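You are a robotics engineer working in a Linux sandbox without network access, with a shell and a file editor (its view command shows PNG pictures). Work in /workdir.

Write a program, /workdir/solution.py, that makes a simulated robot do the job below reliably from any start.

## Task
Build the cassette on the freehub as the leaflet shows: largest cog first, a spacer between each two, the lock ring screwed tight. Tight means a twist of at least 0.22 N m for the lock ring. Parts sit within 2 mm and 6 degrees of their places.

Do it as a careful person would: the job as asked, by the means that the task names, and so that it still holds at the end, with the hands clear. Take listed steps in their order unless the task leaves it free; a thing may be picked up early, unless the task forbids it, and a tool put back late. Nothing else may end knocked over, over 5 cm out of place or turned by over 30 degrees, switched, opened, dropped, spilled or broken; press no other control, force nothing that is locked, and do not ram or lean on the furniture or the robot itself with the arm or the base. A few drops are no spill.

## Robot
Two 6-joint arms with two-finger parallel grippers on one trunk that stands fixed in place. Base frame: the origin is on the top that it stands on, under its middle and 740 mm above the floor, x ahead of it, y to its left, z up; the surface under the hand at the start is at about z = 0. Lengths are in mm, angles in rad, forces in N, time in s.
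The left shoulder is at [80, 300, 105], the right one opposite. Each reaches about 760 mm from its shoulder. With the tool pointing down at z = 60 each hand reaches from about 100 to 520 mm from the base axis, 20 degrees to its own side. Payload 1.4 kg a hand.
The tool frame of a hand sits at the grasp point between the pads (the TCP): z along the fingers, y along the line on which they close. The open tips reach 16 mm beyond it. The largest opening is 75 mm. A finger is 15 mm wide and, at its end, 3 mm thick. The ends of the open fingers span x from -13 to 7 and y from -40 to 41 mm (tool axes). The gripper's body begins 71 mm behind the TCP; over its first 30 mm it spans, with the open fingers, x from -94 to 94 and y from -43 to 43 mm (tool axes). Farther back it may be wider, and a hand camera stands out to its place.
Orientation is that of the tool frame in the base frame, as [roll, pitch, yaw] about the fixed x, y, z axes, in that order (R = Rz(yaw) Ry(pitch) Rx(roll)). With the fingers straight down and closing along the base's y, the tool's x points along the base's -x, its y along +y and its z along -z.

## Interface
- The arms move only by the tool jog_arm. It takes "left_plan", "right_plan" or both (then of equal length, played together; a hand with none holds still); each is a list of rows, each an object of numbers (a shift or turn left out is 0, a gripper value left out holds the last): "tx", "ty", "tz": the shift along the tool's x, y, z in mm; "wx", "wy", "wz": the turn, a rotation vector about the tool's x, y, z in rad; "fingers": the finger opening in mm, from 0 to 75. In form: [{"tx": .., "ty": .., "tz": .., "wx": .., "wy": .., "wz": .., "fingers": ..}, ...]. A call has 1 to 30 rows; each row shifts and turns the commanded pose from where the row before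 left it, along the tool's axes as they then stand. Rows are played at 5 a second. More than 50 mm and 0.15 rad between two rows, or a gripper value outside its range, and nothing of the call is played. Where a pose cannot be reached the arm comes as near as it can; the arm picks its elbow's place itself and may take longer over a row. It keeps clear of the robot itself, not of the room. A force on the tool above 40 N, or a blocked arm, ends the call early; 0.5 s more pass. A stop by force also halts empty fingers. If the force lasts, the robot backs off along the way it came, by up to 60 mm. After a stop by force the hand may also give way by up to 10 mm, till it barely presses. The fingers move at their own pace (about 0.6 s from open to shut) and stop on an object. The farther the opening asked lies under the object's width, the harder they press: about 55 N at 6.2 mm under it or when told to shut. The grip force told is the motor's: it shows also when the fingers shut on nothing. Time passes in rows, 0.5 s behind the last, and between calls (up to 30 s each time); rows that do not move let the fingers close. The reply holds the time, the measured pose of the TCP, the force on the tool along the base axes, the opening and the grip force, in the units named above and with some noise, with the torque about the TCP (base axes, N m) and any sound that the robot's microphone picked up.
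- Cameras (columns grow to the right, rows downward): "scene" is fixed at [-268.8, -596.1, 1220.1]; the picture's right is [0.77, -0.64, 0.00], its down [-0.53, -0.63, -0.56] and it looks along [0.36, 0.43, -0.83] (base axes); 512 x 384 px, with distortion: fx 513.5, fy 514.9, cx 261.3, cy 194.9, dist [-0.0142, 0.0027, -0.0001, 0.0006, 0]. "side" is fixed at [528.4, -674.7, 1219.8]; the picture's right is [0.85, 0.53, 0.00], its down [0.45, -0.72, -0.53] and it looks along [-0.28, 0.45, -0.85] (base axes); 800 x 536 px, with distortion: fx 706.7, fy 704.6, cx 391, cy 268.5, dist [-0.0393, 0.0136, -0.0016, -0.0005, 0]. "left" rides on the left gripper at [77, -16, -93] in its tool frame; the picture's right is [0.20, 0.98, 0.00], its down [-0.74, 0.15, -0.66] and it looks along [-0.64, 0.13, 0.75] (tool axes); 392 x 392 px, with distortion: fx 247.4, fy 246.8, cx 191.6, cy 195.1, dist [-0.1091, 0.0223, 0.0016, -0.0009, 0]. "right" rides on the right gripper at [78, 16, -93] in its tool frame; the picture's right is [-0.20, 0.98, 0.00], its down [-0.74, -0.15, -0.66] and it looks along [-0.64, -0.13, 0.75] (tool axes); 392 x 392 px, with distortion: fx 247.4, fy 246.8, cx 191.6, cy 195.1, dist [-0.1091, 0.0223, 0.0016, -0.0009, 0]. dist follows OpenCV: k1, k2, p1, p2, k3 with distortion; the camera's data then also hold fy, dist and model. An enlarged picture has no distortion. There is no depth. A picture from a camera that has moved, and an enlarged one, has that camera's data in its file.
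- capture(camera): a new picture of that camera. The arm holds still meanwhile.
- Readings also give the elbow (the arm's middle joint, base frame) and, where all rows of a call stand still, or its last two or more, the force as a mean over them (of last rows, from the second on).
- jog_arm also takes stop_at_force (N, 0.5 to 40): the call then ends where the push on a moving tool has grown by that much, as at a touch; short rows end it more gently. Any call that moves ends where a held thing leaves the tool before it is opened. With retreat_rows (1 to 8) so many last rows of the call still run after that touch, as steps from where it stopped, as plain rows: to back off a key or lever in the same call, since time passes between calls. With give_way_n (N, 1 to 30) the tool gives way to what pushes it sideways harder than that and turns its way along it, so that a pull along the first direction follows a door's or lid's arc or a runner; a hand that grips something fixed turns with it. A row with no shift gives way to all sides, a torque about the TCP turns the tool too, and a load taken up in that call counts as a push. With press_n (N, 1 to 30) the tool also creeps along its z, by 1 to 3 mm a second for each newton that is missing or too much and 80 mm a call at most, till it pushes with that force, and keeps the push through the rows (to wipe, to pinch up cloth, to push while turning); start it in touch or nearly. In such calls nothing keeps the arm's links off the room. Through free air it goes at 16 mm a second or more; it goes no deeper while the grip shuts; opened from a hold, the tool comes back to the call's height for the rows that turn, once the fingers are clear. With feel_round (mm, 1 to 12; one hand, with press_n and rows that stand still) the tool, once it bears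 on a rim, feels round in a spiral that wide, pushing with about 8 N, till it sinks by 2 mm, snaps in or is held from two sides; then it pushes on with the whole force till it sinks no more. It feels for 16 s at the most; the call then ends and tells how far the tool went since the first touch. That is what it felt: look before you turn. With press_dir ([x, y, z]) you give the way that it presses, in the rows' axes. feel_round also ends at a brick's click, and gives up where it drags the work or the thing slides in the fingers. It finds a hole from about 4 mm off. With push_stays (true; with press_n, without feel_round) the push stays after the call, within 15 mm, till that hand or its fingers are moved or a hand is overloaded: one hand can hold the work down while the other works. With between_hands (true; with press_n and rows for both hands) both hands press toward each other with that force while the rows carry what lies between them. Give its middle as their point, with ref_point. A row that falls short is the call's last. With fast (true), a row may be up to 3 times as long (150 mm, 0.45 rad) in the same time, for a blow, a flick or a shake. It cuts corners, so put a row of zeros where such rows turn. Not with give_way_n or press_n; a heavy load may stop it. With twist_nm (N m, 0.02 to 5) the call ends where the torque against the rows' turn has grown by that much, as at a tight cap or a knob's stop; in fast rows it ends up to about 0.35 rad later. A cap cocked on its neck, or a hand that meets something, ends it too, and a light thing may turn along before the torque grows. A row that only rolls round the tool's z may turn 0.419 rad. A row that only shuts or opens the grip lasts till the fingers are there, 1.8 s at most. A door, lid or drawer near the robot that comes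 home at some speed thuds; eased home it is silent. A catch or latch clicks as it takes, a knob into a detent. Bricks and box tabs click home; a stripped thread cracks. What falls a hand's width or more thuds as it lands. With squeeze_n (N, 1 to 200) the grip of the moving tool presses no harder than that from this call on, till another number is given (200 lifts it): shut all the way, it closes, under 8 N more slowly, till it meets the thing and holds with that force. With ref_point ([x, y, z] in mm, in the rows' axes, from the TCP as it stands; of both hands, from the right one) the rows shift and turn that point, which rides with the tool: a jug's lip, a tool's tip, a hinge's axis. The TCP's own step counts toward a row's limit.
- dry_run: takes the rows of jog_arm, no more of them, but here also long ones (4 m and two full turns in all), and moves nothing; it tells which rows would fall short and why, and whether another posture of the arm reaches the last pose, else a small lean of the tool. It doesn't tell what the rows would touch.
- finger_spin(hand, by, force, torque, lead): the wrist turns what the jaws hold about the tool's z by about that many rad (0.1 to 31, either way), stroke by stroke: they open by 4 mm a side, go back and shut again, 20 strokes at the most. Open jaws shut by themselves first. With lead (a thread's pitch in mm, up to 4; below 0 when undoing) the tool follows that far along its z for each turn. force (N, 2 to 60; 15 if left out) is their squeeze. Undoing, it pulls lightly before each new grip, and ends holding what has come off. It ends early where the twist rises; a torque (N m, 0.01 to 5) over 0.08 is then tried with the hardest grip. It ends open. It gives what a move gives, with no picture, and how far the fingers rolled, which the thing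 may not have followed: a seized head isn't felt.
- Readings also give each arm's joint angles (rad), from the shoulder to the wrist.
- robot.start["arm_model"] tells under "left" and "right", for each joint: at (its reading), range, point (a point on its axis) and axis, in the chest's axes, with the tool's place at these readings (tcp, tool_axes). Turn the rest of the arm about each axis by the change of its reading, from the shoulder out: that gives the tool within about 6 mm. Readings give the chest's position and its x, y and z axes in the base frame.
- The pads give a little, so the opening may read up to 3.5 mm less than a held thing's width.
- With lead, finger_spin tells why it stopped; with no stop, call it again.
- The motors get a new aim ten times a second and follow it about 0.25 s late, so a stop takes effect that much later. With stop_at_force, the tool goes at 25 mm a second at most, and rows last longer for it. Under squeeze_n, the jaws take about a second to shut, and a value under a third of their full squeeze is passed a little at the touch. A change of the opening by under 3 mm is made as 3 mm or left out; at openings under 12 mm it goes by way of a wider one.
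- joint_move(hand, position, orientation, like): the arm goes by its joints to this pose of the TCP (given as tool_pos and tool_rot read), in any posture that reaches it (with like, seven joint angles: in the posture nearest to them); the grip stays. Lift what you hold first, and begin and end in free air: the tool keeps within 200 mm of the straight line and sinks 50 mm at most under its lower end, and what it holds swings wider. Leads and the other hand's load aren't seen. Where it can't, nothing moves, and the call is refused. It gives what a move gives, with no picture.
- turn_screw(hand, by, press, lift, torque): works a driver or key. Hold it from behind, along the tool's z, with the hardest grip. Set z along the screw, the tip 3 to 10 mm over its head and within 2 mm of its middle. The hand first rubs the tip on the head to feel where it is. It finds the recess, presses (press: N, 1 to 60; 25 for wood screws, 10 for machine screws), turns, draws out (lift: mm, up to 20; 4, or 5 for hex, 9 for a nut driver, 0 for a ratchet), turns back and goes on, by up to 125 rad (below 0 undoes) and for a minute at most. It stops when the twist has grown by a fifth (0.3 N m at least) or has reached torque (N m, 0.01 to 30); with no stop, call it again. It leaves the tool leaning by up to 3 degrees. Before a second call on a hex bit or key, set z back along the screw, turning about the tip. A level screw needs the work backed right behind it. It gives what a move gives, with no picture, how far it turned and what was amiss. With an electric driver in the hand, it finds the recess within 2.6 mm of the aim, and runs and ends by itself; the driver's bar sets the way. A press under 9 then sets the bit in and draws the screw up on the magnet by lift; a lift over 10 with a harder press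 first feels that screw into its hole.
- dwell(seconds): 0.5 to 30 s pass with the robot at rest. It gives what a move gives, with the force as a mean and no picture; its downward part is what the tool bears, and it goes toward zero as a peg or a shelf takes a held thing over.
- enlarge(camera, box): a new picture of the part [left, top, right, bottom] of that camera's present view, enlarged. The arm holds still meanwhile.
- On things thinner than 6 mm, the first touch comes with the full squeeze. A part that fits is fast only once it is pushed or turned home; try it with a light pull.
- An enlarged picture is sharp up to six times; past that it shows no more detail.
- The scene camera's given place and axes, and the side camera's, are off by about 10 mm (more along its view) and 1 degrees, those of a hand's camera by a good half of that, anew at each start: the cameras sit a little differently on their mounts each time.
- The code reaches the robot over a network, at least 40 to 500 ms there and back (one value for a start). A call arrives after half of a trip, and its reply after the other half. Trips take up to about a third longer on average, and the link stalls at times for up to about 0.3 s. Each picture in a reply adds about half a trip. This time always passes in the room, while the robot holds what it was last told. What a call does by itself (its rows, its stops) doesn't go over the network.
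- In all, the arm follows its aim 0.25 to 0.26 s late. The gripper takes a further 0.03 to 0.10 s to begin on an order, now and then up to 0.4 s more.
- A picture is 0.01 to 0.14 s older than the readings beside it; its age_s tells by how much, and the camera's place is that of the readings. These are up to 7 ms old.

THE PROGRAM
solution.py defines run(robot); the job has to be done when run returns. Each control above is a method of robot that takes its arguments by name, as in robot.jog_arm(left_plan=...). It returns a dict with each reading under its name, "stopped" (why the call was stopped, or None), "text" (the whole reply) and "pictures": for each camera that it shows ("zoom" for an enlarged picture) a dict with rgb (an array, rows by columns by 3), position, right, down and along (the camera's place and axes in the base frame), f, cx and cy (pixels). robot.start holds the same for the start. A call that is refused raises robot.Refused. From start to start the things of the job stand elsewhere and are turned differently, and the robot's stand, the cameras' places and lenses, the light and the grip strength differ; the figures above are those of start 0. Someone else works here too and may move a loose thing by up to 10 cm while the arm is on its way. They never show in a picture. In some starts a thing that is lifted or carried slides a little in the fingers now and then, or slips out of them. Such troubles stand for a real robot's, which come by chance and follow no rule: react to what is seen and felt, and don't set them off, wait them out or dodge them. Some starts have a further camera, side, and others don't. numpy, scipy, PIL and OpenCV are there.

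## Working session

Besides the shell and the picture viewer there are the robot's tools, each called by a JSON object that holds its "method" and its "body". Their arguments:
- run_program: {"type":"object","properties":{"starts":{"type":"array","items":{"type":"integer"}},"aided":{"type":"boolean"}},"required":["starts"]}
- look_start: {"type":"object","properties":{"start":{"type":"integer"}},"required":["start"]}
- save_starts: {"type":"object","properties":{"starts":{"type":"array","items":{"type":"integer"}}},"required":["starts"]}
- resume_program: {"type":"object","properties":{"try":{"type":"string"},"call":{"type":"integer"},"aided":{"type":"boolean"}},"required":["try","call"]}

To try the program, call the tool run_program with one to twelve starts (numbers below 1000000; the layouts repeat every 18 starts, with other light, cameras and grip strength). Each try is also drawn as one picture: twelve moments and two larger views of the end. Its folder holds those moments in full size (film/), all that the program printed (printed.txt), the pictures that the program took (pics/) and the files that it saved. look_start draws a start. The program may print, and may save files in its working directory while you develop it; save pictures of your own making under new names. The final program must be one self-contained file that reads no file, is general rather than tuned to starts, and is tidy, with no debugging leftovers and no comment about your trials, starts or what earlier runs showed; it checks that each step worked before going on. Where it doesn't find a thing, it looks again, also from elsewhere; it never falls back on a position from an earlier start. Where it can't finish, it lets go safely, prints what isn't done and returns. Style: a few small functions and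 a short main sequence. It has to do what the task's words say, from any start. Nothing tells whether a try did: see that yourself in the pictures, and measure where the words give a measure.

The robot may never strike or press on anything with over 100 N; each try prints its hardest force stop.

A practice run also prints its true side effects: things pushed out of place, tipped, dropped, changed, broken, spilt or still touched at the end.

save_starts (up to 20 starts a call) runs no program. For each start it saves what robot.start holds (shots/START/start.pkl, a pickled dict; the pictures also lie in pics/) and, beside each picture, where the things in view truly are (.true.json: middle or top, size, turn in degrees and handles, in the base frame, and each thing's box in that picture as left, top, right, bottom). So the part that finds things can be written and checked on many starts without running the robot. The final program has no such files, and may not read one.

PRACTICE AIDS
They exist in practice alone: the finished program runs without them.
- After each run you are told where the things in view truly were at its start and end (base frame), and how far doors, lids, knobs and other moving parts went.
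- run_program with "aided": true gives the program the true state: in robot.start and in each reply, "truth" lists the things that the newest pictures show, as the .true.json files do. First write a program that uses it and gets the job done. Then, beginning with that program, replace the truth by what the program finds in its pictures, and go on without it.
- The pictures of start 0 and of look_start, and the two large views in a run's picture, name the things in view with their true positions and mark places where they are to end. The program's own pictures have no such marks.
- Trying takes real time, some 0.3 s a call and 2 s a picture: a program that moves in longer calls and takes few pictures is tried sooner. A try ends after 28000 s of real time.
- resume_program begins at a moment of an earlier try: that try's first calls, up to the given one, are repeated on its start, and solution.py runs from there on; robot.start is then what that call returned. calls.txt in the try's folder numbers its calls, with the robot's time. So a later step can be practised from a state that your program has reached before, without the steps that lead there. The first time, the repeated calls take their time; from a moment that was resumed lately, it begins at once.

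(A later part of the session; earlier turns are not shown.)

```bash
cd /workdir && cat src/d_arm.py src/e_cal.py
```

```text
# ---------------------------------------------------------------- the arms

WORK_AHEAD, LEAFLET, GENTLE = 280.0, 120.0, 21
JOINTS = [0, 1, 3, 4, 5, 6]
PARKED = np.array([0, -0.15, 1.5, 1.2, 1.57, 0])
FINGERTIP = np.array([5.5, 0, 16])
FINGER_BALLS = np.array([(-2, 3, -4, 9), (-5, 8, -28, 13), (-28, 8, -30, 13),
                         (-8, 12, -60, 16), (-45, 12, -62, 16), (-80, 12, -66, 14)], float)
HAND_BALLS = np.array([(-20, 22, -86, 22), (-20, -22, -86, 22), (-68, 22, -86, 24), (-68, -22, -86, 24),
                       (-44, 0, -125, 36), (-44, 0, -166, 42), (15, 0, -112, 16), (50, 8, -108, 14),
                       (83, 16, -101, 20)], float)
# What may be off in an arm: its foot's pose, joint zeros, joint give under gravity, the camera's mount.
ERROR_SPREAD = np.r_[40, 40, 8, [0.02] * 3, 1e-4, 0.02, 0.03, 0.07, 0.04, 0.05, 1e-4, [0.03] * 4, 1e-4,
                     [7] * 3, [0.01] * 3]


class Arm:
    """One arm: where it truly is, how it reaches a pose, and what its camera sees."""

    def __init__(self, cell, side):
        self.cell, self.side = cell, side
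        start, model = cell.reading, cell.reading['arm_model'][side]
        chest = pose(start['chest position'], np.transpose(start['chest axes']))
        self.zero, self.limits = np.array(model['at'])[JOINTS], np.array(model['range'])[JOINTS].T
        self.points = apply(chest, np.array(model['point'])[JOINTS])
        self.axes = unit(np.array(model['axis'])[JOINTS] @ chest[:3, :3].T)
        self.spins = np.zeros((6, 4, 4))
        self.spins[:, :3, :3] = np.cross(np.eye(3), self.axes[:, None])
        self.spins[:, :3, 3] = np.cross(self.points, self.axes)
        self.tool = chest @ frame(model['tcp'], model['tool_axes'][2], model['tool_axes'][1])
        self.mount = inv(self.read_pose()) @ View(start['pictures'][side]).pose
        self.sent, self.aim = self.read_pose(), self.read_joints()
        self.guess = np.r_[-WORK_AHEAD, np.zeros(23)]
        self.errors = self.guess.copy()
        self.sightings, self.tips = [], []
        self.part, self.held, self.width, self.opening = None, None, 0, self.read('gripper_width')

    def read(self, name):
        return self.cell.reading[f'{self.side}_{name}']

    def read_pose(self):
        return pose(self.read('tool_pos'), Rotation.from_euler('xyz', self.read('tool_rot')).as_matrix())

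    def read_joints(self):
        return np.array(self.read('joint angles'))[JOINTS]

    def chain(self, q, foot=np.eye(4)):
        """The tool's pose and each joint's point and axis."""
        angle = (q - self.zero)[..., None, None]
        moves = np.eye(4) + np.sin(angle) * self.spins + (1 - np.cos(angle)) * (self.spins @ self.spins)
        links = [foot @ moves[..., 0, :, :]]
        for i in range(1, 6):
            links.append(links[-1] @ moves[..., i, :, :])
        links = np.stack(links, -3)
        points = (links[..., :3, :3] @ self.points[..., None])[..., 0] + at(links)
        return links[..., 5, :, :] @ self.tool, points, (links[..., :3, :3] @ self.axes[..., None])[..., 0]

    def true_chain(self, q, errors=None):
        errors = self.errors if errors is None else errors
        tool, points, axes = self.chain(q)
        weight = np.cross(apply(tool, [-40, 0, -110])[..., None, :] - points, -Z / 1000)
        foot = pose(self.points[0]) @ twist(errors[..., :6]) @ pose(-self.points[0])
        return self.chain(q + errors[..., 6:12] + errors[..., 12:18] * (weight * axes).sum(-1), foot)

    def true_pose(self, q, read_pose, errors=None):
        return self.true_chain(q, errors)[0] @ inv(self.chain(q)[0]) @ read_pose

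    def pose(self):
        return self.true_pose(self.read_joints(), self.read_pose())

    def camera(self, errors=None):
        """The camera's pose in the tool's frame."""
        return twist((self.errors if errors is None else errors)[..., 18:]) @ self.mount

    def reach(self, goals, q=None, rounds=22):
        """Joint angles for true tool poses, and by how much each falls short."""
        q = np.broadcast_to(self.zero if q is None else q, goals.shape[:-2] + (6,))
        for _ in range(rounds):
            tool, points, axes = self.true_chain(q)
            miss = np.concatenate([at(goals) - at(tool), 200 * untwist(goals @ inv(tool))[..., 3:]], -1)
            slope = np.concatenate([np.cross(axes, at(tool)[..., None, :] - points), 200 * axes], -1)
            change = np.linalg.solve(slope @ np.swapaxes(slope, -1, -2) + 20 * np.eye(6), slope @ miss[..., None])
            q = np.clip(q + change[..., 0] / np.maximum(1, 2 * abs(change).max(-2)), *self.limits)
        return q, norm(miss, axis=-1)

    def leeway(self, q):
        """The angle left to the nearest joint stop, or to the wrist's straight posture."""
        return (np.minimum(q - self.limits[0], self.limits[1] - q) - [0, 0, 0, 0, 0.15, 0]).min(-1)

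    def balls(self, q, opening=None):
        """Centres and radii of balls that cover the arm and its load; the first two are the fingertips."""
        opening = self.read('gripper_width') if opening is None else opening
        fingers = (FINGER_BALLS + [0, opening / 2, 0, 0])[:, None] * [[1, 1, 1, 1], [1, -1, 1, 1]]
        hand = HAND_BALLS * [1, 1 if self.side == 'right' else -1, 1, 1]
        load = [np.c_[apply(self.held, self.part.balls), [8] * len(self.part.balls)]] if self.part else []
        carried = np.vstack([fingers.reshape(-1, 4), hand] + load)
        tool, points, _ = self.true_chain(q)
        mix = np.vstack([np.linspace(*np.eye(6)[[2, 3]], 5), np.eye(6)[4], np.eye(6)[1:3].mean(0)])
        return np.concatenate([apply(tool, carried[:, :3]), mix @ points], -2), np.r_[carried[:, 3], [38] * len(mix)]

    def clearance(self, q, opening=None, skip=0, alone=False):
        """The gap to the nearest obstacle; skip leaves out so many balls from the fingertips on."""
        centres, radii = self.balls(q, opening)
        gaps = self.cell.distance(centres)
        upper_arm = np.linspace(*np.moveaxis(self.true_chain(q)[1][..., None, 1:3, :], -2, 0), 4)
        gaps[..., :-7] = np.minimum(gaps, norm(centres - upper_arm, axis=-1).min(0) - 47)[..., :-7]
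        if not alone:
            other = self.cell.other(self)
            theirs, sizes = other.balls(other.read_joints())
            gaps = np.minimum(gaps, (norm(centres[..., None, :] - theirs, axis=-1) - sizes).min(-1))
        return (gaps - radii)[..., skip:].min(-1)

    def rate(self, goals, **how):
        """Joint angles for each pose, and a cost that grows near joint stops and obstacles."""
        q, short = self.reach(goals)
        cost = 1e3 * (short > 1) + np.exp((0.12 - self.leeway(q)) / 0.05)
        return q, cost + np.exp(np.minimum((18 - self.clearance(q, **how)) / 6, 20))

    # -- moving

    def play(self, path, fingers=None, rest=0, **options):
        """Sends the arm through these joint aims, one row each.

        Gives False if it ends early in a foreseen way: at a touch or a twist that was asked for,
        or as the shutting fingers pull a part out of the other hand.
        """
        rows = []
        for q in path:
            goal = self.chain(q)[0]
            parts = int(max(abs(untwist(inv(self.sent) @ goal)).reshape(2, 3) @ [1, 1, 1] / [48, 0.145])) + 1
            for between in np.linspace(self.aim, q, parts + 1)[1:] if parts > 1 else [q]:
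                tool = self.chain(between)[0]
                rows.append(dict(zip(('tx', 'ty', 'tz', 'wx', 'wy', 'wz'), untwist(inv(self.sent) @ tool).tolist())))
                self.sent = tool
            self.aim = q
        rows += [{'tx': 0.0} for _ in range(rest)]
        if fingers is not None:
            rows[0]['fingers'] = self.opening = float(fingers)
        if self.opening and self.part:
            self.forget_load()
        for first in range(0, len(rows), 30):
            stop = self.cell.call('jog_arm', **{f'{self.side}_plan': rows[first:first + 30]}, **options)
            if stop:
                self.anchor()
                foreseen = fingers == 0 if 'slipped' in stop else {'stop_at_force', 'twist_nm'} & set(options)
                if not foreseen:
                    raise Trouble(f'the {self.side} arm: {stop}')
                return False
        return True

    def anchor(self):
        """Sets the aim to where the arm is: rows are only relative, and a stop leaves their origin unknown."""
        self.sent, self.aim = self.read_pose(), self.read_joints()
        self.cell.call('joint_move', hand=self.side, position=self.read('tool_pos'),
                       orientation=self.read('tool_rot'), like=self.read('joint angles'))

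    def grip(self, opening, squeeze=200):
        self.play([], opening, rest=2, squeeze_n=squeeze)
        return self.read('gripper_width')

    def loosen(self):
        """Eases the push and the grip, opening so little that the fingers cannot wedge in a gap."""
        self.anchor()
        if self.opening == 0 or self.read('gripper_width') < self.opening - 4:
            self.grip(np.clip(self.read('gripper_width') + (-4 if self.opening else 7), 1, 75), GENTLE)

    def holding(self):
        return self.part is not None

    def forget_load(self):
        self.cell.clue, self.part = at(self.load()), None

    def load(self):
        """The pose of the part in the fingers."""
        return self.pose() @ self.held

    def vias(self, here, q):
        """Postures to pass through: round the joints' halfway, round the tool's halfway and round the parked one."""
        spread = self.cell.chance.normal(size=(100, 6)) * np.linspace(0, 1, 100)[:, None]
        start, middle, end = self.true_chain(np.linspace(here, q, 3))[0]
        tools, halfway = pose((at(start) + at(end)) / 2 + 60 * spread[:, :3], middle[:3, :3]), (here + q) / 2
        vias = np.vstack([self.reach(tools, halfway, 8)[0], halfway + 0.4 * spread, PARKED + 0.4 * spread[::2]])
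        return np.clip(vias, self.limits[0] + 0.05, self.limits[1] - 0.05)

    def travel(self, q, fingers=None):
        """Goes to a posture by a way that is free, and short for what the hand holds."""
        here, opening = self.read_joints(), max(self.read('gripper_width'), fingers or 0)
        vias = self.vias(here, q)
        ways = np.concatenate([np.linspace(here, vias, 10, axis=1), np.linspace(vias, q, 10, axis=1)[:, 1:]], 1)
        gaps, ramp = self.clearance(ways, opening), 3 * np.arange(19)
        wanted = np.minimum(35, np.minimum(gaps[0, 0] + ramp, gaps[0, -1] + ramp[::-1]))
        cost = norm(vias - here, axis=1) + norm(q - vias, axis=1) + 0.1 * (wanted - gaps).max(1)
        if self.part:
            cost += norm(np.diff(at(self.true_chain(ways)[0] @ self.held), axis=1), axis=2).sum(1) / 100
        blocked = gaps.min(1) < min(5, gaps[0, 0] - 3, gaps[0, -1] - 3)
        if blocked.all():
            raise Trouble(f'no free way for the {self.side} arm')
        via = vias[np.argmin(cost + 20 * np.maximum(0.05 - self.leeway(vias), 0) + 1e3 * blocked)]
        legs = [np.linspace(a, b, int(abs(b - a).max() / 0.08) + 2)[1:] for a, b in ((here, via), (via, q))]
        self.play(np.vstack(legs), fingers, rest=1)
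        if norm(untwist(inv(self.sent) @ self.read_pose()) * np.repeat([1, 150], 3)) > 30:
            self.anchor()
            raise Trouble(f'the {self.side} arm did not get there')

    def park(self):
        if abs(self.read_joints() - PARKED).max() > 0.1:
            self.travel(PARKED)

    def choose(self, q, cost, fingers=None):
        """Goes to the posture of least cost, if that one is safe; gives its index."""
        if cost.min() > 150:
            raise Trouble(f'no room for the {self.side} arm')
        self.travel(q[cost.argmin()], fingers)
        return cost.argmin()

    def follow(self, poses, **options):
        """Takes the tool through true poses from the first on, keeping the present lead of the aim over the joints."""
        q, _ = self.reach(poses, self.read_joints(), 14)
        return self.play(np.clip(self.aim + q[1:] - q[0], self.limits[0] + 0.01, self.limits[1] - 0.01), **options)

    def glide(self, goal, stride=10, **options):
        """Moves the tool straight to a true pose."""
        here = self.pose()
        change = untwist(inv(here) @ goal)
        count = int(max(norm(change[:3]) / stride, norm(change[3:]) / 0.06)) + 1
        return self.follow(here @ twist(np.linspace(np.zeros(6), change, count + 1)), **options)

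    def lead(self):
        """How far the aim lies ahead of the tool; against an obstacle, the push grows with it."""
        return at(self.sent) - self.read('tool_pos')

    def settle(self, goal, within=1.0, point=(0, 0, 0), tries=12, push=28):
        """Works off sag and friction till a point of the tool is where the goal has it, or the tool is held back."""
        lead = self.lead()
        for slack in within * np.linspace(1, 2, tries):
            here = self.pose()
            there = (norm(apply(goal, point) - apply(here, point)) < slack
                     and norm(untwist(inv(here) @ goal)[3:]) < DEG * max(slack, 1))
            if norm(self.lead()) > 45:
                self.anchor()
                raise Trouble(f'something is in the way of the {self.side} hand')
            if there or norm(self.lead() - lead) > push:
                note('bears', lead=self.lead() - lead, F=np.array(self.read('contact_force')), push=push) if not there else 0
                return
            self.glide(goal)

    def touch_down(self, goal):
        """Lowers the fingertips to the goal, or with a light push onto what lies in their way."""
        self.settle(pose(8 * Z) @ goal, 1.5, FINGERTIP)
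        self.settle(goal, 1, FINGERTIP, 8, push=11)

    # -- looking

    def look(self, target=None, width=None):
        """A picture from the hand's camera, enlarged to span that width at the target."""
        eye = self.pose() @ self.camera()
        view = self.cell.picture(self.side, eye, target, width)
        view.pose = eye @ inv(self.read_pose() @ self.mount) @ view.pose
        return view

    def viewpoints(self, target, bearings, elevations, distances, **how):
        """Postures that show the target above the fingers: joint angles, cost and the ways to the camera."""
        bearing, elevation, distance, roll, off = grid(bearings, elevations, distances, around(12), [-0.25, -0.42])
        way = polar(np.cos(elevation), bearing, np.sin(elevation))
        eyes = frame(target + way * distance[:, None], -way, polar(1, bearing + 1)) @ turn(Z, roll) @ turn(X, off)
        return *self.rate(eyes @ inv(self.camera()), **how), way

    def calibrate(self):
        """Fits the arm's errors to where it has seen the hub and its own fingertips."""
        q, read_poses, hubs = (np.array(column) for column in zip(*self.sightings))

        def misses(scaled):
            errors = (self.guess + scaled * ERROR_SPREAD)[..., None, :]
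            seen = inv(HUB_MIDDLE) @ self.true_pose(q, read_poses, errors) @ self.camera(errors) @ hubs
            parts = [(untwist(seen) / np.repeat([0.5, 0.2 * DEG], 3)).reshape(scaled.shape[:-1] + (-1,))]
            for tip, ray in self.tips:
                parts.append(np.cross(apply(inv(self.camera(errors[..., 0, :])), tip), ray) / 0.5)
            parts = np.concatenate(parts, -1)
            return np.concatenate([parts / (1 + (parts / 2) ** 2) ** 0.25, scaled], -1)

        def slopes(scaled):
            return (misses(scaled + 1e-4 * np.eye(24)) - misses(scaled)).T / 1e-4

        found = least_squares(misses, (self.errors - self.guess) / ERROR_SPREAD, slopes, max_nfev=40)
        self.errors = self.guess + found.x * ERROR_SPREAD
        note('misfit', worst=abs(found.fun[:6 * len(q)]).max()) if len(q) > 6 else 0


class Cell:
    """The robot and what is known of its surroundings."""

    def __init__(self, robot):
        self.robot, self.reading = robot, robot.start
        self.lenses = {name: View(picture) for name, picture in robot.start['pictures'].items()}
        self.left, self.right = Arm(self, 'left'), Arm(self, 'right')
        self.arms = self.left, self.right
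        self.ground, self.rack, self.leaflet, self.stack, self.ribs = 125, 60, LEAFLET, SEAT, 0j
        self.clue, self.tried, self.attempt, self.chance = None, [], 0, np.random.default_rng(0)

    def other(self, arm):
        return self.left if arm is self.right else self.right

    def holder(self):
        return next((arm for arm in self.arms if arm.holding()), None)

    def whim(self, cost):
        """A cost with some chance in it, so that a second try goes another way."""
        return cost + self.chance.uniform(0, 0.6 if self.attempt else 0.1, len(cost))

    def call(self, control, **arguments):
        """Makes a move and keeps its readings; gives the reason if it was cut short or refused."""
        try:
            self.reading = getattr(self.robot, control)(**arguments)
        except self.robot.Refused as refusal:
            note('refused', why=str(refusal)[:150])
            return f'refused ({refusal})'
        stop = self.reading['stopped'] or ''
        for arm in filter(Arm.holding, self.arms):
            if f'({arm.side} hand): the held thing left' in stop or arm.read('gripper_width') < max(0.3, arm.width - 6):
                stop = f'the {arm.part.name} slipped out'
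                arm.forget_load()
        return stop

    def picture(self, camera, eye=None, target=None, width=None):
        if target is None:
            return View(self.robot.capture(camera=camera)['pictures'][camera])
        lens = self.lenses[camera]
        lens.pose = eye
        half = np.clip(width / 2 * lens.f[0] / norm(target - at(eye)), lens.size[0] / 12, lens.size.min() / 2 - 1)
        middle = np.clip(lens.pixels(target), half, lens.size - half)
        box = np.r_[middle - half, middle + half].round().astype(int).tolist()
        return View(self.robot.enlarge(camera=camera, box=box)['pictures']['zoom'])

    def origin(self):
        """Where the robot stands."""
        return np.mean([at(arm.true_chain(arm.zero)[0]) - at(arm.tool) for arm in self.arms], 0)

    def distance(self, points):
        """How far points are from the bench's things, the hub, the robot's mast and the leaflet behind the hub."""
        x, y, z = np.moveaxis(points, -1, 0)
        radial = norm(points[..., :2], axis=-1)
        gaps = [z - self.ground, norm(np.maximum(vec(z - 32, 140 - abs(y)), 0), axis=-1),
                norm(points[..., :2] - self.origin()[:2], axis=-1) - 45,
                0.95 * (self.leaflet + 0.34 * z - x) + np.maximum(z - 265, 0) + np.maximum(abs(y) - 290, 0),
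                norm(np.maximum(vec(np.hypot(x - 50, z - self.rack - 6) - self.rack, abs(y - 270) - 135), 0), axis=-1)]
        stack = [(59, SEAT - 4, SEAT + 4), (51, SEAT, min(self.stack, SEAT + 13)), (42, SEAT, self.stack)]
        for radius, foot, top in [(17, 0, 136), (30, 0, SEAT)] + stack * int(self.stack > SEAT):
            gaps.append(np.hypot(np.maximum(radial - radius, 0), z - np.clip(z, foot, top)))
        return np.min(gaps, 0)


# ---------------------------------------------------------------- finding the hub, learning the arms

def find_fingertips(arm):
    """Tells the fingertips from the background by moving them; keeps the camera's rays to them."""
    shots = []
    for opening in (75, 50, 25):
        width = arm.grip(opening)
        view = arm.look(apply(arm.pose(), FINGERTIP), 125)
        view.pose = inv(arm.pose()) @ view.pose
        shots.append((width, view, view.tones / np.median(view.tones[:60], (0, 1)) * 0.6))
    for width, view, tones in shots:
        moved = np.min([norm(tones - other, axis=2) for _, _, other in shots if other is not tones], 0) > 0.045
        moved = cv2.morphologyEx(moved.astype(np.uint8), cv2.MORPH_OPEN, np.ones((3, 3), np.uint8))
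        _, labels, stats, _ = cv2.connectedComponentsWithStats(moved)
        pixels = np.argwhere((moved > 0) & (stats[labels, 4] > 100))[:, ::-1]
        for side in (1, -1):
            tip = FINGERTIP + side * (width / 2 + 1) * Y
            outward = unit(view.pixels(tip + Z) - view.pixels(tip))
            near = pixels[(abs(pixels - view.pixels(tip)) < (min(70, 1.5 * width), 70)).all(1)]
            if len(near):
                end = near[near @ outward > (near @ outward).max() - 3].mean(0)
                end += outward * ((near - end) @ outward).max()
                arm.tips.append((tip, view.rays(end)[0] @ arm.camera()[:3, :3]))


def move_origin(cell, place):
    for arm in cell.arms:
        arm.errors[:2] -= place[:2]
        arm.guess[:2] -= place[:2]


def find_hub(cell):
    """Looks over the bench between the arms, and puts the frame's origin under the hub."""
    for elevation, arm in zip(np.array([50, 50, 35, 35, 65, 65]) * DEG, cell.arms * 3):
        q, cost, _ = arm.viewpoints(at(HUB_MIDDLE), around(18), [elevation], [340, 400])
        arm.travel(q[np.argmin(cost - np.minimum(arm.clearance(q), 70) / 20)])
        view = arm.look()
        score, middle = spot_hub(view, vec(*grid([-100, 0, 100], [-200, -100, 0, 100, 200]), 70), 50)
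        note('find', view, T=middle, score=score)
        arm.park()
        if score > 2.7:
            return move_origin(cell, view.on_level(view.pixels(at(middle)), 70)[0])
    raise Trouble('the hub is not to be seen')


def sight_hub(arm):
    """Measures the hub from where the arm stands, and learns the arm's errors from it."""
    middle = HUB_MIDDLE
    if len(arm.sightings) < 2:
        middle = spot_hub(arm.look(at(middle), 330), at(middle), 90)[1]
    view = arm.look(at(middle), 190)
    middle, share = best_fit(view, hub_edges, [middle, spot_hub(view, at(middle), 24)[1]], [30] * 3 + [0.2] * 3,
                             [2.5] * 3 + [0.03] * 3, (10, 6, 4, 2, 2))
    note('hub', view, T=middle, share=share)
    if share < 0.66:
        return False
    arm.sightings.append((arm.read_joints(), arm.read_pose(), inv(arm.pose() @ arm.camera()) @ middle))
    arm.cell.ribs += rib_wave(view, middle)
    arm.calibrate()
    return True


def learn_arm(cell, arm, count=7):
    """Looks at the hub from postures as unlike as can be."""
    seen = []
    for _ in range(count + 6):
        q, cost, way = arm.viewpoints(at(HUB_MIDDLE), around(12) + cell.chance.uniform(-0.1, 0.1),
                                      np.array([20, 40, 60, 80]) * DEG, [190, 260])
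        traits = np.c_[q * [1, 1, 1, 1, 1, 0.6], way]
        novelty = norm(traits[:, None] - seen, axis=2).min(1) if seen else -abs(way[:, 2] - 0.7)
        room = np.minimum(arm.clearance(q) - (20 if len(arm.sightings) > 1 else 60), 0)
        choice = np.argmax(novelty + room / 20 - cost)
        seen.append(traits[choice])
        arm.travel(q[choice])
        if sight_hub(arm) and len(arm.sightings) >= count:
            return arm.park()
    raise Trouble(f'the {arm.side} camera does not make out the hub')


def learn_fingers(cell):
    for arm in cell.arms:
        find_fingertips(arm)
        arm.play(np.linspace(arm.aim, PARKED, 9)[1:])
```

```bash
cd /workdir && sed -n 1,60p src/f_parts.py; sed -n 180,210p src/f_parts.py; cat src/g_seat.py src/h_cogs.py
```

```text
# ---------------------------------------------------------------- the parts

BORE = 16.7
TILTS = turn(vec(*grid([-0.2, 0, 0.2], [-0.2, 0, 0.2]), 0))


class Cog:
    """A cog's shape, with z along its axis and a tooth and a notch of its bore on x."""

    WINDOWS = {28: (36.2, 6.2), 24: (32.3, 6.2), 21: (29.3, 4.5), 18: (26.4, 2.8)}

    def __init__(self, teeth):
        self.name, self.teeth, self.inner, self.height = f'{teeth}T cog', teeth, BORE, 2.0
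        self.radius = 6.35 / np.sin(np.pi / teeth) + 1.9
        self.balls = np.vstack([polar(self.radius - 6, around(10)), polar(0.3 * self.radius, around(4))])
        tooth, phase = grid(np.arange(teeth), [-0.46, -0.36, -0.27, -0.19, -0.12, 0, 0.12, 0.19, 0.27, 0.36, 0.46])
        phase = phase[:, None] + [0, 0.002]
        depth = np.interp(abs(phase), [0, 0.08, 0.15, 0.22, 0.3, 0.4, 0.5], [0.1, 0.5, 1.6, 3.6, 5.4, 6.1, 6.4])
        self.rim = polar(self.radius - depth, (tooth[:, None] + phase) * 2 * np.pi / teeth)
        angle = around(72) + SPLINE / 16
        bore = polar(np.where(np.cos(9 * angle) > 0, 17.35, 16.1)[:, None], angle[:, None] - [0, 0.01])
        out, size = self.WINDOWS.get(teeth, (0, 0))
        self.holes = np.vstack([bore] + [circle(size, 0, 12, polar(out, a))[:, ::-1] for a in around(6) if size])

    def edges(self, eye):
        pairs, near = np.vstack([self.rim, self.holes]), np.sign(eye[2]) * Z
        wall_seen = ((eye - pairs[:, 0]) * np.cross(pairs[:, 1] - pairs[:, 0], Z)).sum(1) > 0
        return np.vstack([pairs + near, pairs[wall_seen] - near])

    def spot(self, view, places, tilted=False, expected=False):
        """The cog's pose among those given, whatever its turn, or None; less of it need show where it is expected."""
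        middle = places[len(places) // 2]
        near, scale = np.sign(view.eye(middle)[2]) * Z, view.scale(middle)
        plain = np.vstack([self.rim[np.isin(np.arange(len(self.rim)) % 11, (0, 3, 7))], circle(BORE, 0, 24)]) + near
        slack = [5, 5, 5, 0.15, 0.15, 0.2] if tilted else [5, 5, 5, 0.05, 0.05, 0.2]
        poses = combine(places, turn(Z, around(8) / self.teeth))
        scores, results = match(view, plain, poses, max(0.6 * scale, 1)), []
        if tilted:
            poses = combine(poses[np.argsort(-scores)[:2000]], TILTS)
            scores = match(view, plain, poses, max(0.6 * scale, 1))
        for _ in range(3):
            T = poses[scores.argmax()]
            scores = np.where(norm(at(poses) - at(T), axis=1) < 4, -1, scores)
            T = fit(view, lambda _: plain, T, slack, (2 * scale + 2, scale + 2, 3))[0]
            turned = T @ turn(Z, around(self.teeth))
            T = turned[match(view, self.holes + near, turned, 1.2).argmax()]
            results.append(fit(view, self.edges, T, slack, (5, 3, 2, 2)))
        T, share = max(results, key=lambda entry: entry[1])
        note('cog', view, teeth=self.teeth, _P=apply(T, self.edges(view.eye(T))[::2, 0]), _mid=middle, T=T, share=share)
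        return T if share > (0.34 if expected else 0.42) and abs(unit(view.eye(T))[2]) > 0.25 else None

    def leaning(self, view, places):
        """The likeliest poses of the cog leaning over these places, going by its bore."""
        tilts, ways = grid(np.arange(30, 91, 12) * DEG, around(20))
        places = combine(places, pose(vec(0, 0, self.radius * np.sin(tilts))) @ turn(Z, ways) @ turn(X, tilts))
        places = places[(unit(at(view.pose) - at(places)) * places[:, :3, 2]).sum(1) > 0.55]
        return places[np.argsort(-match(view, circle(BORE, 0, 24), places, 1.2))[:3000]]


class Ring:


def find(cell, part, usual):
    """The pose of a part. One that lies far back shows that the leaflet stands farther back still."""
    cell.leaflet = LEAFLET
    for place in search(cell, part, usual):
        if place is not None:
            cell.clue, cell.leaflet = at(place), max(LEAFLET, at(place)[0] + part.radius + 5)
            return drag_out(cell, part, place) if by_hub(place) else place
    raise Lost(f'the {part.name} is nowhere to be seen')


def by_hub(place):
    """Whether a part has come down too near the hub's foot for a hand to take it."""
    return norm(at(place)[:2]) < 85 and at(place)[2] < SEAT - 25


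def round_hub(part, place):
    """Whether a part has come down over the hub's tip."""
    return norm(at(place)[:2]) < 6 and at(place)[2] + part.inner * norm(place[:2, 2]) - part.height / 2 < TIP - 2


# ---------------------------------------------------------------- working from above

def from_above(way, pitch, depth):
    """The tool's pose across a level part, leaning that way with its fingertips at that depth."""
    return turn(Z, way) @ pose([1, 0, -depth]) @ turn(Y, pitch) @ turn(X, np.pi) @ pose(-FINGERTIP)


def stance(arm):
    """The way round the hub, and the least lean, with which the arm works over it and can turn both ways."""
    way, pitches = bearing(arm.true_chain(arm.zero)[1][0]), np.arange(18, 42, 3) * DEG
    grips = pose(150 * Z) @ from_above(way + np.array([[-0.5], [0], [0.5]]), pitches, 4)
    q, short = arm.reach(grips)
    return way, pitches[np.argmin((1e3 * (short > 1) + np.exp((0.12 - arm.leeway(q)) / 0.05)).sum(0) + 5 * pitches)]


def stand_over(cell, part, place, opening, holds):
    """Takes the hand that gets at a lying part best to over it, shunning grips that have been tried.

    holds(arm) gives poses of the tool on the part with a cost for each; gives the arm and the pose chosen.
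    The wide berth given to the leaflet is narrowed only as far as is needed to get at the part.
    """
    def rate(arm):
        (poses, cost), how = holds(arm), dict(opening=opening, skip=6, alone=True)
        grips, above = place @ poses, pose(30 * Z) @ place @ poses
        q, approach = arm.rate(above, **how)
        fingers = apply(grips, FINGERTIP + np.outer([1, -1], Y) * opening / 2)
        cost = cost + approach + arm.rate(grips, **how)[1] + 12 * out_of_sight(arm, above, part, place)
        cost += np.exp((30 - norm(fingers[..., :2], axis=2).min(1)) / 5)
        for tried in cell.tried:
            cost += 10 * np.exp(-untwist(inv(tried) @ grips) ** 2 @ np.repeat([1e-3, 3], 3))
        return arm, poses, q, cost

    for cell.leaflet in cell.leaflet + np.arange(0, 61, 15):
        arm, poses, q, cost = min(map(rate, cell.arms), key=lambda entry: entry[3].min())
        if cost.min() < 60:
            break
    hold = poses[cost.argmin()]
    cell.tried.append(place @ hold)
    cell.other(arm).park()
    arm.choose(q, cost, opening)
    note('choice', side=arm.side, cost=cost.min(), way=bearing((place @ hold)[:3, 0]) / DEG, lean=np.arccos(min(-hold[2, 2], 1)) / DEG, leaflet=float(cell.leaflet))
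    return arm, hold


def drag_out(cell, part, place):
    """Drags a part away from the hub's foot, with the shut fingertips in its bore; gives its new pose."""
    ways, rolls = grid(around(24), np.array([-45, -30, 30, 45]) * DEG)
    holds = turn(Z, ways) @ turn(X, rolls) @ from_above(0, 0, 0)
    arm, hold = stand_over(cell, part, pose(at(place)), 0, lambda _: (holds, -8 * abs(holds[:, :3, 2] @ place[:3, 2])))
    middle = at(see(arm, part, place, 10, True))
    arm.touch_down(pose(middle - 6 * Z) @ hold)
    note('down', tip=apply(arm.pose(), FINGERTIP), F=np.array(arm.read('contact_force')))
    way = bearing(middle) + np.clip(wrap(np.pi - bearing(middle)), -0.6, 0.6)
    out, drop = np.linspace(0, part.radius + 95 - norm(middle[:2]), 18), apply(arm.pose(), FINGERTIP)[2] + 2
    arm.follow(pose(polar(out, way, -np.minimum(out, drop))) @ arm.pose(), rest=1)
    note('dragged', tip=apply(arm.pose(), FINGERTIP), F=np.array(arm.read('contact_force')))
    arm.glide(pose(45 * Z) @ arm.pose())
    cell.clue = apply(arm.pose(), FINGERTIP)
    place = scan_bench(arm, part, cell.clue)
    if place is None or by_hub(place):
        raise Trouble(f'the {part.name} has not come away from the hub')
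    return place


def lift(arm):
    """Lifts what the hand has taken, and outward too if it lies under the stack's rim."""
    place = at(arm.load())
    out = max(arm.part.radius + 64 - norm(place[:2]), 0) * (place[2] < SEAT - 25)
    arm.glide(pose(polar(out, bearing(place), 48)) @ arm.pose(), 8)


def sink(arm, goal):
    """Lowers the held part toward a pose of the tool, and checks that it has gone over the hub's tip."""
    for _ in range(3):
        arm.glide(goal, 3, rest=1)
        note('sink', name=arm.part.name, place=at(arm.load()), F=np.array(arm.read('contact_force')))
        if at(arm.load())[2] - arm.part.height / 2 < TIP - 2:
            return
    raise Trouble(f'the {arm.part.name} does not go over the hub')


def seated(arm, part):
    """Whether the camera shows the part lying on the stack."""
    view, height = arm.look(112 * Z, 2 * part.radius + 36), arm.cell.stack + part.height / 2
    seat = spot_tip(view)[0] @ pose(height * Z)

    def edges(eye):
        pairs = part.edges(eye)
        return pairs[~hidden(pairs[:, 0], eye, [(min(17, part.inner + 1), -3, TIP - height)])]

    turns = turn(Z, np.angle(arm.cell.ribs) / 9 + sum(grid(around(9), np.array([-3, 0, 3]) * DEG)))
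    guesses = combine(view.near(seat, 0, 1), turns)
    T, share = best_fit(view, edges, guesses, [0.7, 0.7, 0.5, 0.01, 0.01, 0.05], np.zeros(6), (5, 3, 2, 2), 0)
    rise, shift = view.pixels([at(seat) + Z, at(T)]) - view.pixels(at(seat))
    note('seated', view, _P=apply(T, edges(view.eye(T))[::2, 0]), _seat=seat, name=part.name, dz=shift @ rise / (rise @ rise), share=share)
    return share > 0.5 and abs(shift @ rise / (rise @ rise)) < 1.5


def hover(arm, opening):
    """Takes the open fingers to just over the hub; gives the hub's frame as this arm finds it."""
    hold = from_above(*stance(arm), 0)
    arm.cell.other(arm).park()
    arm.travel(arm.rate(pose(158 * Z) @ hold)[0], opening)
    hub = inv(true_on_tip(arm))
    arm.settle(hub @ pose(139 * Z) @ hold, 1, FINGERTIP)
    return hub


def tamp(arm):
    """Pushes down a cog that hangs on the ribs, with a finger on each side of the hub and twisting to and fro."""
    (way, pitch), t = stance(arm), np.linspace(0, 2 * np.pi, 32)
    heights = np.r_[139, 134, 130, np.interp(t, [0, 4], [125, max(arm.cell.stack - 2, 109)]), 130, 140, 150]
    strokes = pose(vec(0, 0, heights)) @ from_above(way + np.pad(0.5 * np.sin(2 * t), 3), pitch, 0)
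    arm.follow(hover(arm, 39) @ strokes, rest=1)
    note('tamped')


# ---------------------------------------------------------------- putting a cog on

BEST_WAY = 265 * DEG


def by_faces(arm, cog, angle):
    """The tool's pose on a cog, in the cog's frame: fingers on both faces, clear of the bore."""
    return frame(polar(max(37.5, cog.radius - 8), angle), -polar(1, angle), Z if arm.side == 'right' else -Z)


def shut_on(arm, part, place, narrowest, widest, squeeze=200):
    """Shuts the fingers on a part and checks their opening."""
    held = inv(arm.pose()) @ place
    width = arm.grip(0, squeeze)
    note('shut', w=width, name=part.name)
    if not narrowest < width < widest:
        raise Trouble(f'the {arm.side} hand did not get hold of the {part.name}')
    arm.part, arm.held, arm.width = part, held, width


def pinch(arm, cog, place, grips, opening, cost):
    """Slides the open fingers over a cog's rim, into the best of these grips, and shuts them."""
    q, approach = arm.rate(grips @ back(42), opening=opening, skip=2)
    note('choice', cost=(cost + approach + arm.rate(grips, opening=opening, skip=6)[1]).min())
    grip = grips[arm.choose(q, cost + approach + arm.rate(grips, opening=opening, skip=6)[1], opening)]
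    arm.settle(grip @ back(42), 1.5)
    arm.glide(grip)
    arm.settle(grip, 1.2, tries=8)
    shut_on(arm, cog, place, 0.4, 3.5)


def way_in(cell, angle):
    """The way round the hub, near the right arm's best, from which a cog held at this angle fits the ribs."""
    return BEST_WAY + wrap(np.angle(cell.ribs) / 9 + angle - BEST_WAY, SPLINE)


def pinch_for_hub(arm, cog, place, angles, opening):
    """Takes a cog at the one of these angles that suits the hub's ribs."""
    grips = place @ by_faces(arm, cog, angles)
    pinch(arm, cog, place, grips, opening, (5 * (way_in(arm.cell, angles) - BEST_WAY + 2 * DEG)) ** 2)


def along_rack(arm, cog):
    """Looks for a cog along the rack, from both its ends."""
    arm.cell.other(arm).park()
    for side, y in ((-1, 280), (1, 180), (-1, 380), (-1, 180), (1, 280), (1, 380)):
        target, bearings = vec(50, y, cog.radius + 6), side * np.arange(90, 140, 10) * DEG
        q, cost, way = arm.viewpoints(target, bearings, np.array([35, 45, 55]) * DEG, [200, 240])
        arm.travel(q[np.argmin(cost - 2 * abs(way[:, 1]))], fingers=30)
        view = arm.look(target, 220)
        points = target + vec(*grid(np.arange(-30, 31, 2), np.arange(-70, 71, 2.5)), 0)
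        points = points[view.holds(view.pixels(points), 30) & (abs(unit(points - at(view.pose))[:, 1]) > 0.35)]
        place = cog.spot(view, frame(points, -Y, Z)) if len(points) else None
        yield None if place is None else see(arm, cog, place, 3)


def take_standing(cell, cog, place):
    """Takes a cog from above, lifts it out of its slot and draws it edgewise from between its neighbours."""
    def rate(arm, place):
        angles = np.arange(-30, 46, 3) * DEG
        grips = place @ by_faces(arm, cog, bearing(place[2, :2]) + angles)
        return arm, place, grips, arm.rate(pose(35 * Z) @ grips, skip=2, alone=True)[1] + angles ** 2

    options = [rate(arm, side_up) for arm in cell.arms for side_up in (place, place @ turn(X, np.pi))]
    arm, place, grips, cost = min(options, key=lambda entry: max(entry[3].min(), 10))
    cell.other(arm).park()
    pinch(arm, cog, place, grips, 30, cost)
    arm.glide(pose(40 * Z) @ arm.pose())
    out, up, spin = grid(np.arange(-120, 121, 15), np.arange(0, 91, 15), [-0.4, -0.2, 0, 0.2, 0.4])
    exits = pose(np.outer(out, unit(np.cross(place[:3, 2], Z))) + np.outer(up, Z)) @ arm.load() @ turn(Z, spin)
    cost = arm.rate(exits @ inv(arm.held))[1] + np.hypot(out, up) / 30 + at(exits)[:, 0] / 40 + abs(spin)
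    arm.glide(exits[cost.argmin()] @ inv(arm.held), 15)


def take_hanging(cell, cog, place):
    """The hand on its high side takes a cog that is caught on the hub, and lifts it off."""
    arm = cell.left if place[1, 2] < -0.1 else cell.right
    cell.other(arm).park()
    pinch_for_hub(arm, cog, place, around(180), 16)
    arm.glide(pose((160 - at(place)[2]) * Z) @ arm.pose(), 5)


def take_lying(cell, cog, place):
    """Takes a lying cog by its bore and its rim, gently, so that the fingertips do not ride over them."""
    span, (ways, pitches) = cog.radius - 16, grid(around(24), np.array([0, 7, 14]) * DEG)
    holds = turn(Z, ways) @ pose([4, -16 - span / 2, 0]) @ from_above(0, pitches, 4)
    arm, hold = stand_over(cell, cog, place, span + 16, lambda _: (holds, 100 * pitches - at(place @ holds)[:, 2] / 5))
    place = level(see(arm, cog, place, 10, True))
    arm.touch_down(place @ hold)
    note('down', tip=apply(inv(place) @ arm.pose(), FINGERTIP), F=np.array(arm.read('contact_force')))
    shut_on(arm, cog, place, span - 5, span + 4, GENTLE)
    lift(arm)


def by_edges(arm):
    return arm.holding() and abs(arm.held[1, 2]) < 0.5


def show_cog(giver, taker):
    """One hand holds its cog up between the arms, and the other one's camera measures it there."""
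    cell, side, swings = giver.cell, 1 if giver.side == 'left' else -1, np.eye(4)
    if by_edges(giver):
        plane = frame(cell.origin() + [230, 30 * side, 185], [0, 0.5 * side, 0.87], Y)
        spins, swings = side * np.arange(50, 131, 20) * DEG, turn(giver.held[1, :3], np.linspace(-1.2, 1.2, 9))
    else:
        plane = frame(cell.origin() + [210, 0, 210], [-0.87, 0, -0.5], Y)
        spins = bearing(plane[2, :2]) + np.array([60, -60]) * DEG
        spins = spins[[apply(plane, polar(1, spins))[:, 1].argmax()]]
    q, cost = giver.rate(plane @ turn(Z, spins - bearing(at(inv(giver.held)))) @ inv(giver.held))
    giver.choose(q, cost + norm(q - giver.read_joints(), axis=1))
    guess = giver.load()
    q, cost, way = taker.viewpoints(at(guess), around(18), np.arange(10, 71, 15) * DEG, [150, 190], opening=24)
    taker.travel(q[cell.whim(cost - abs(way @ guess[:3, 2])).argmin()], fingers=24)
    giver.held = inv(giver.pose()) @ see(taker, giver.part, guess, 12, by_edges(giver), swings)
    return giver.load()


def hand_over(giver, taker):
    place = show_cog(giver, taker)
    angles = bearing(apply(inv(place), at(giver.pose()))) + np.arange(105, 256, 2) * DEG
    pinch_for_hub(taker, giver.part, place, angles, 24)
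    giver.grip(giver.read('gripper_width') + (10 if by_edges(giver) else 22))
    giver.glide(giver.pose() @ back(50))


def take_cog(cell, cog):
    """Gets the cog into the right hand, by its faces; gives False if it is on the hub already."""
    left, right = cell.arms
    if not cell.holder():
        place = find(cell, cog, along_rack(left, cog))
        if round_hub(cog, place) and at(place)[2] < cell.stack + 8:
            return False
        if at(place)[2] > SEAT:
            take_hanging(cell, cog, place)
        elif abs(place[2, 2]) < 0.8:
            take_standing(cell, cog, place)
        else:
            take_lying(cell, cog, level(place))
    if by_edges(right):
        hand_over(right, left)
        right.park()
    if not right.holding():
        hand_over(left, right)
    return True


def watch_hub(arm):
    """Sets the left camera steeply over the hub, clear of the right hand's way, and trues it on the hub's tip."""
    q, cost, way = arm.viewpoints(TIP * Z, around(12), np.array([66, 74, 82]) * DEG, [150, 180], opening=25, alone=True)
    centres, radii = arm.balls(q, 25)
    room = np.minimum(norm(centres - [0, -40, 150], axis=-1), norm(centres - [-20, -130, 160], axis=-1)) - radii
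    arm.travel(q[arm.cell.whim(cost + np.exp((85 - room.min(1)) / 8) - 4 * way[:, 2]).argmin()], fingers=25)
    return true_on_tip(arm)


def thread_cog(cell, cog):
    """Hooks the cog's bore over the hub's tip, far side first, and lays it down along the ribs."""
    arm, fix = cell.right, watch_hub(cell.left)

    def turned(T):
        angle = bearing(at(inv(arm.held)))
        return turn(Z, way_in(cell, angle)) @ T @ turn(Z, -angle)

    def tool(tilt, z, out=0.0):
        return turned(pose([out, 0, z]) @ turn(Y, -tilt * DEG)) @ inv(arm.held)

    def measure(span):
        arm.held = inv(arm.pose()) @ fix @ see(cell.left, cog, inv(fix) @ arm.load(), span)

    arm.travel(arm.rate(tool(12, 165, 10))[0])
    measure(10)
    arm.glide(tool(12, 150))
    arm.settle(tool(12, 144, -3), 1.5, at(arm.held))
    measure(3)
    arm.settle(tool(12, 138, -3), 0.8, at(arm.held), 24)
    note('above', miss=norm(at(arm.load()) - at(tool(12, 138, -3) @ arm.held)), held=arm.held)
    for stage in ((12, 133, -3), (12, 133, 3), (10, 128, 1)):
        arm.glide(tool(*stage), 3, rest=1)
    sink(arm, tool(8, 125))
    arm.grip(6)
    tips = norm(at(arm.held)) - FINGERTIP[2]
    arm.glide(tool(6, cell.stack + 6 - 0.1 * tips, cog.radius - 6 - tips), 3, stop_at_force=12)
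    note('laid', tip=apply(arm.pose(), [0, 0, 16]), F=np.array(arm.read('contact_force')))
    arm.glide(arm.pose() @ back(20), 6)
    arm.glide(tool(8, 132, cog.radius + 35 - tips))


def add_cog(cell, cog):
    cell.rack = cog.radius
    if take_cog(cell, cog):
        thread_cog(cell, cog)
    if not seated(cell.right, cog):
        tamp(cell.right)
        if not seated(cell.right, cog):
            raise Trouble(f'the {cog.name} does not sit on the stack')
```

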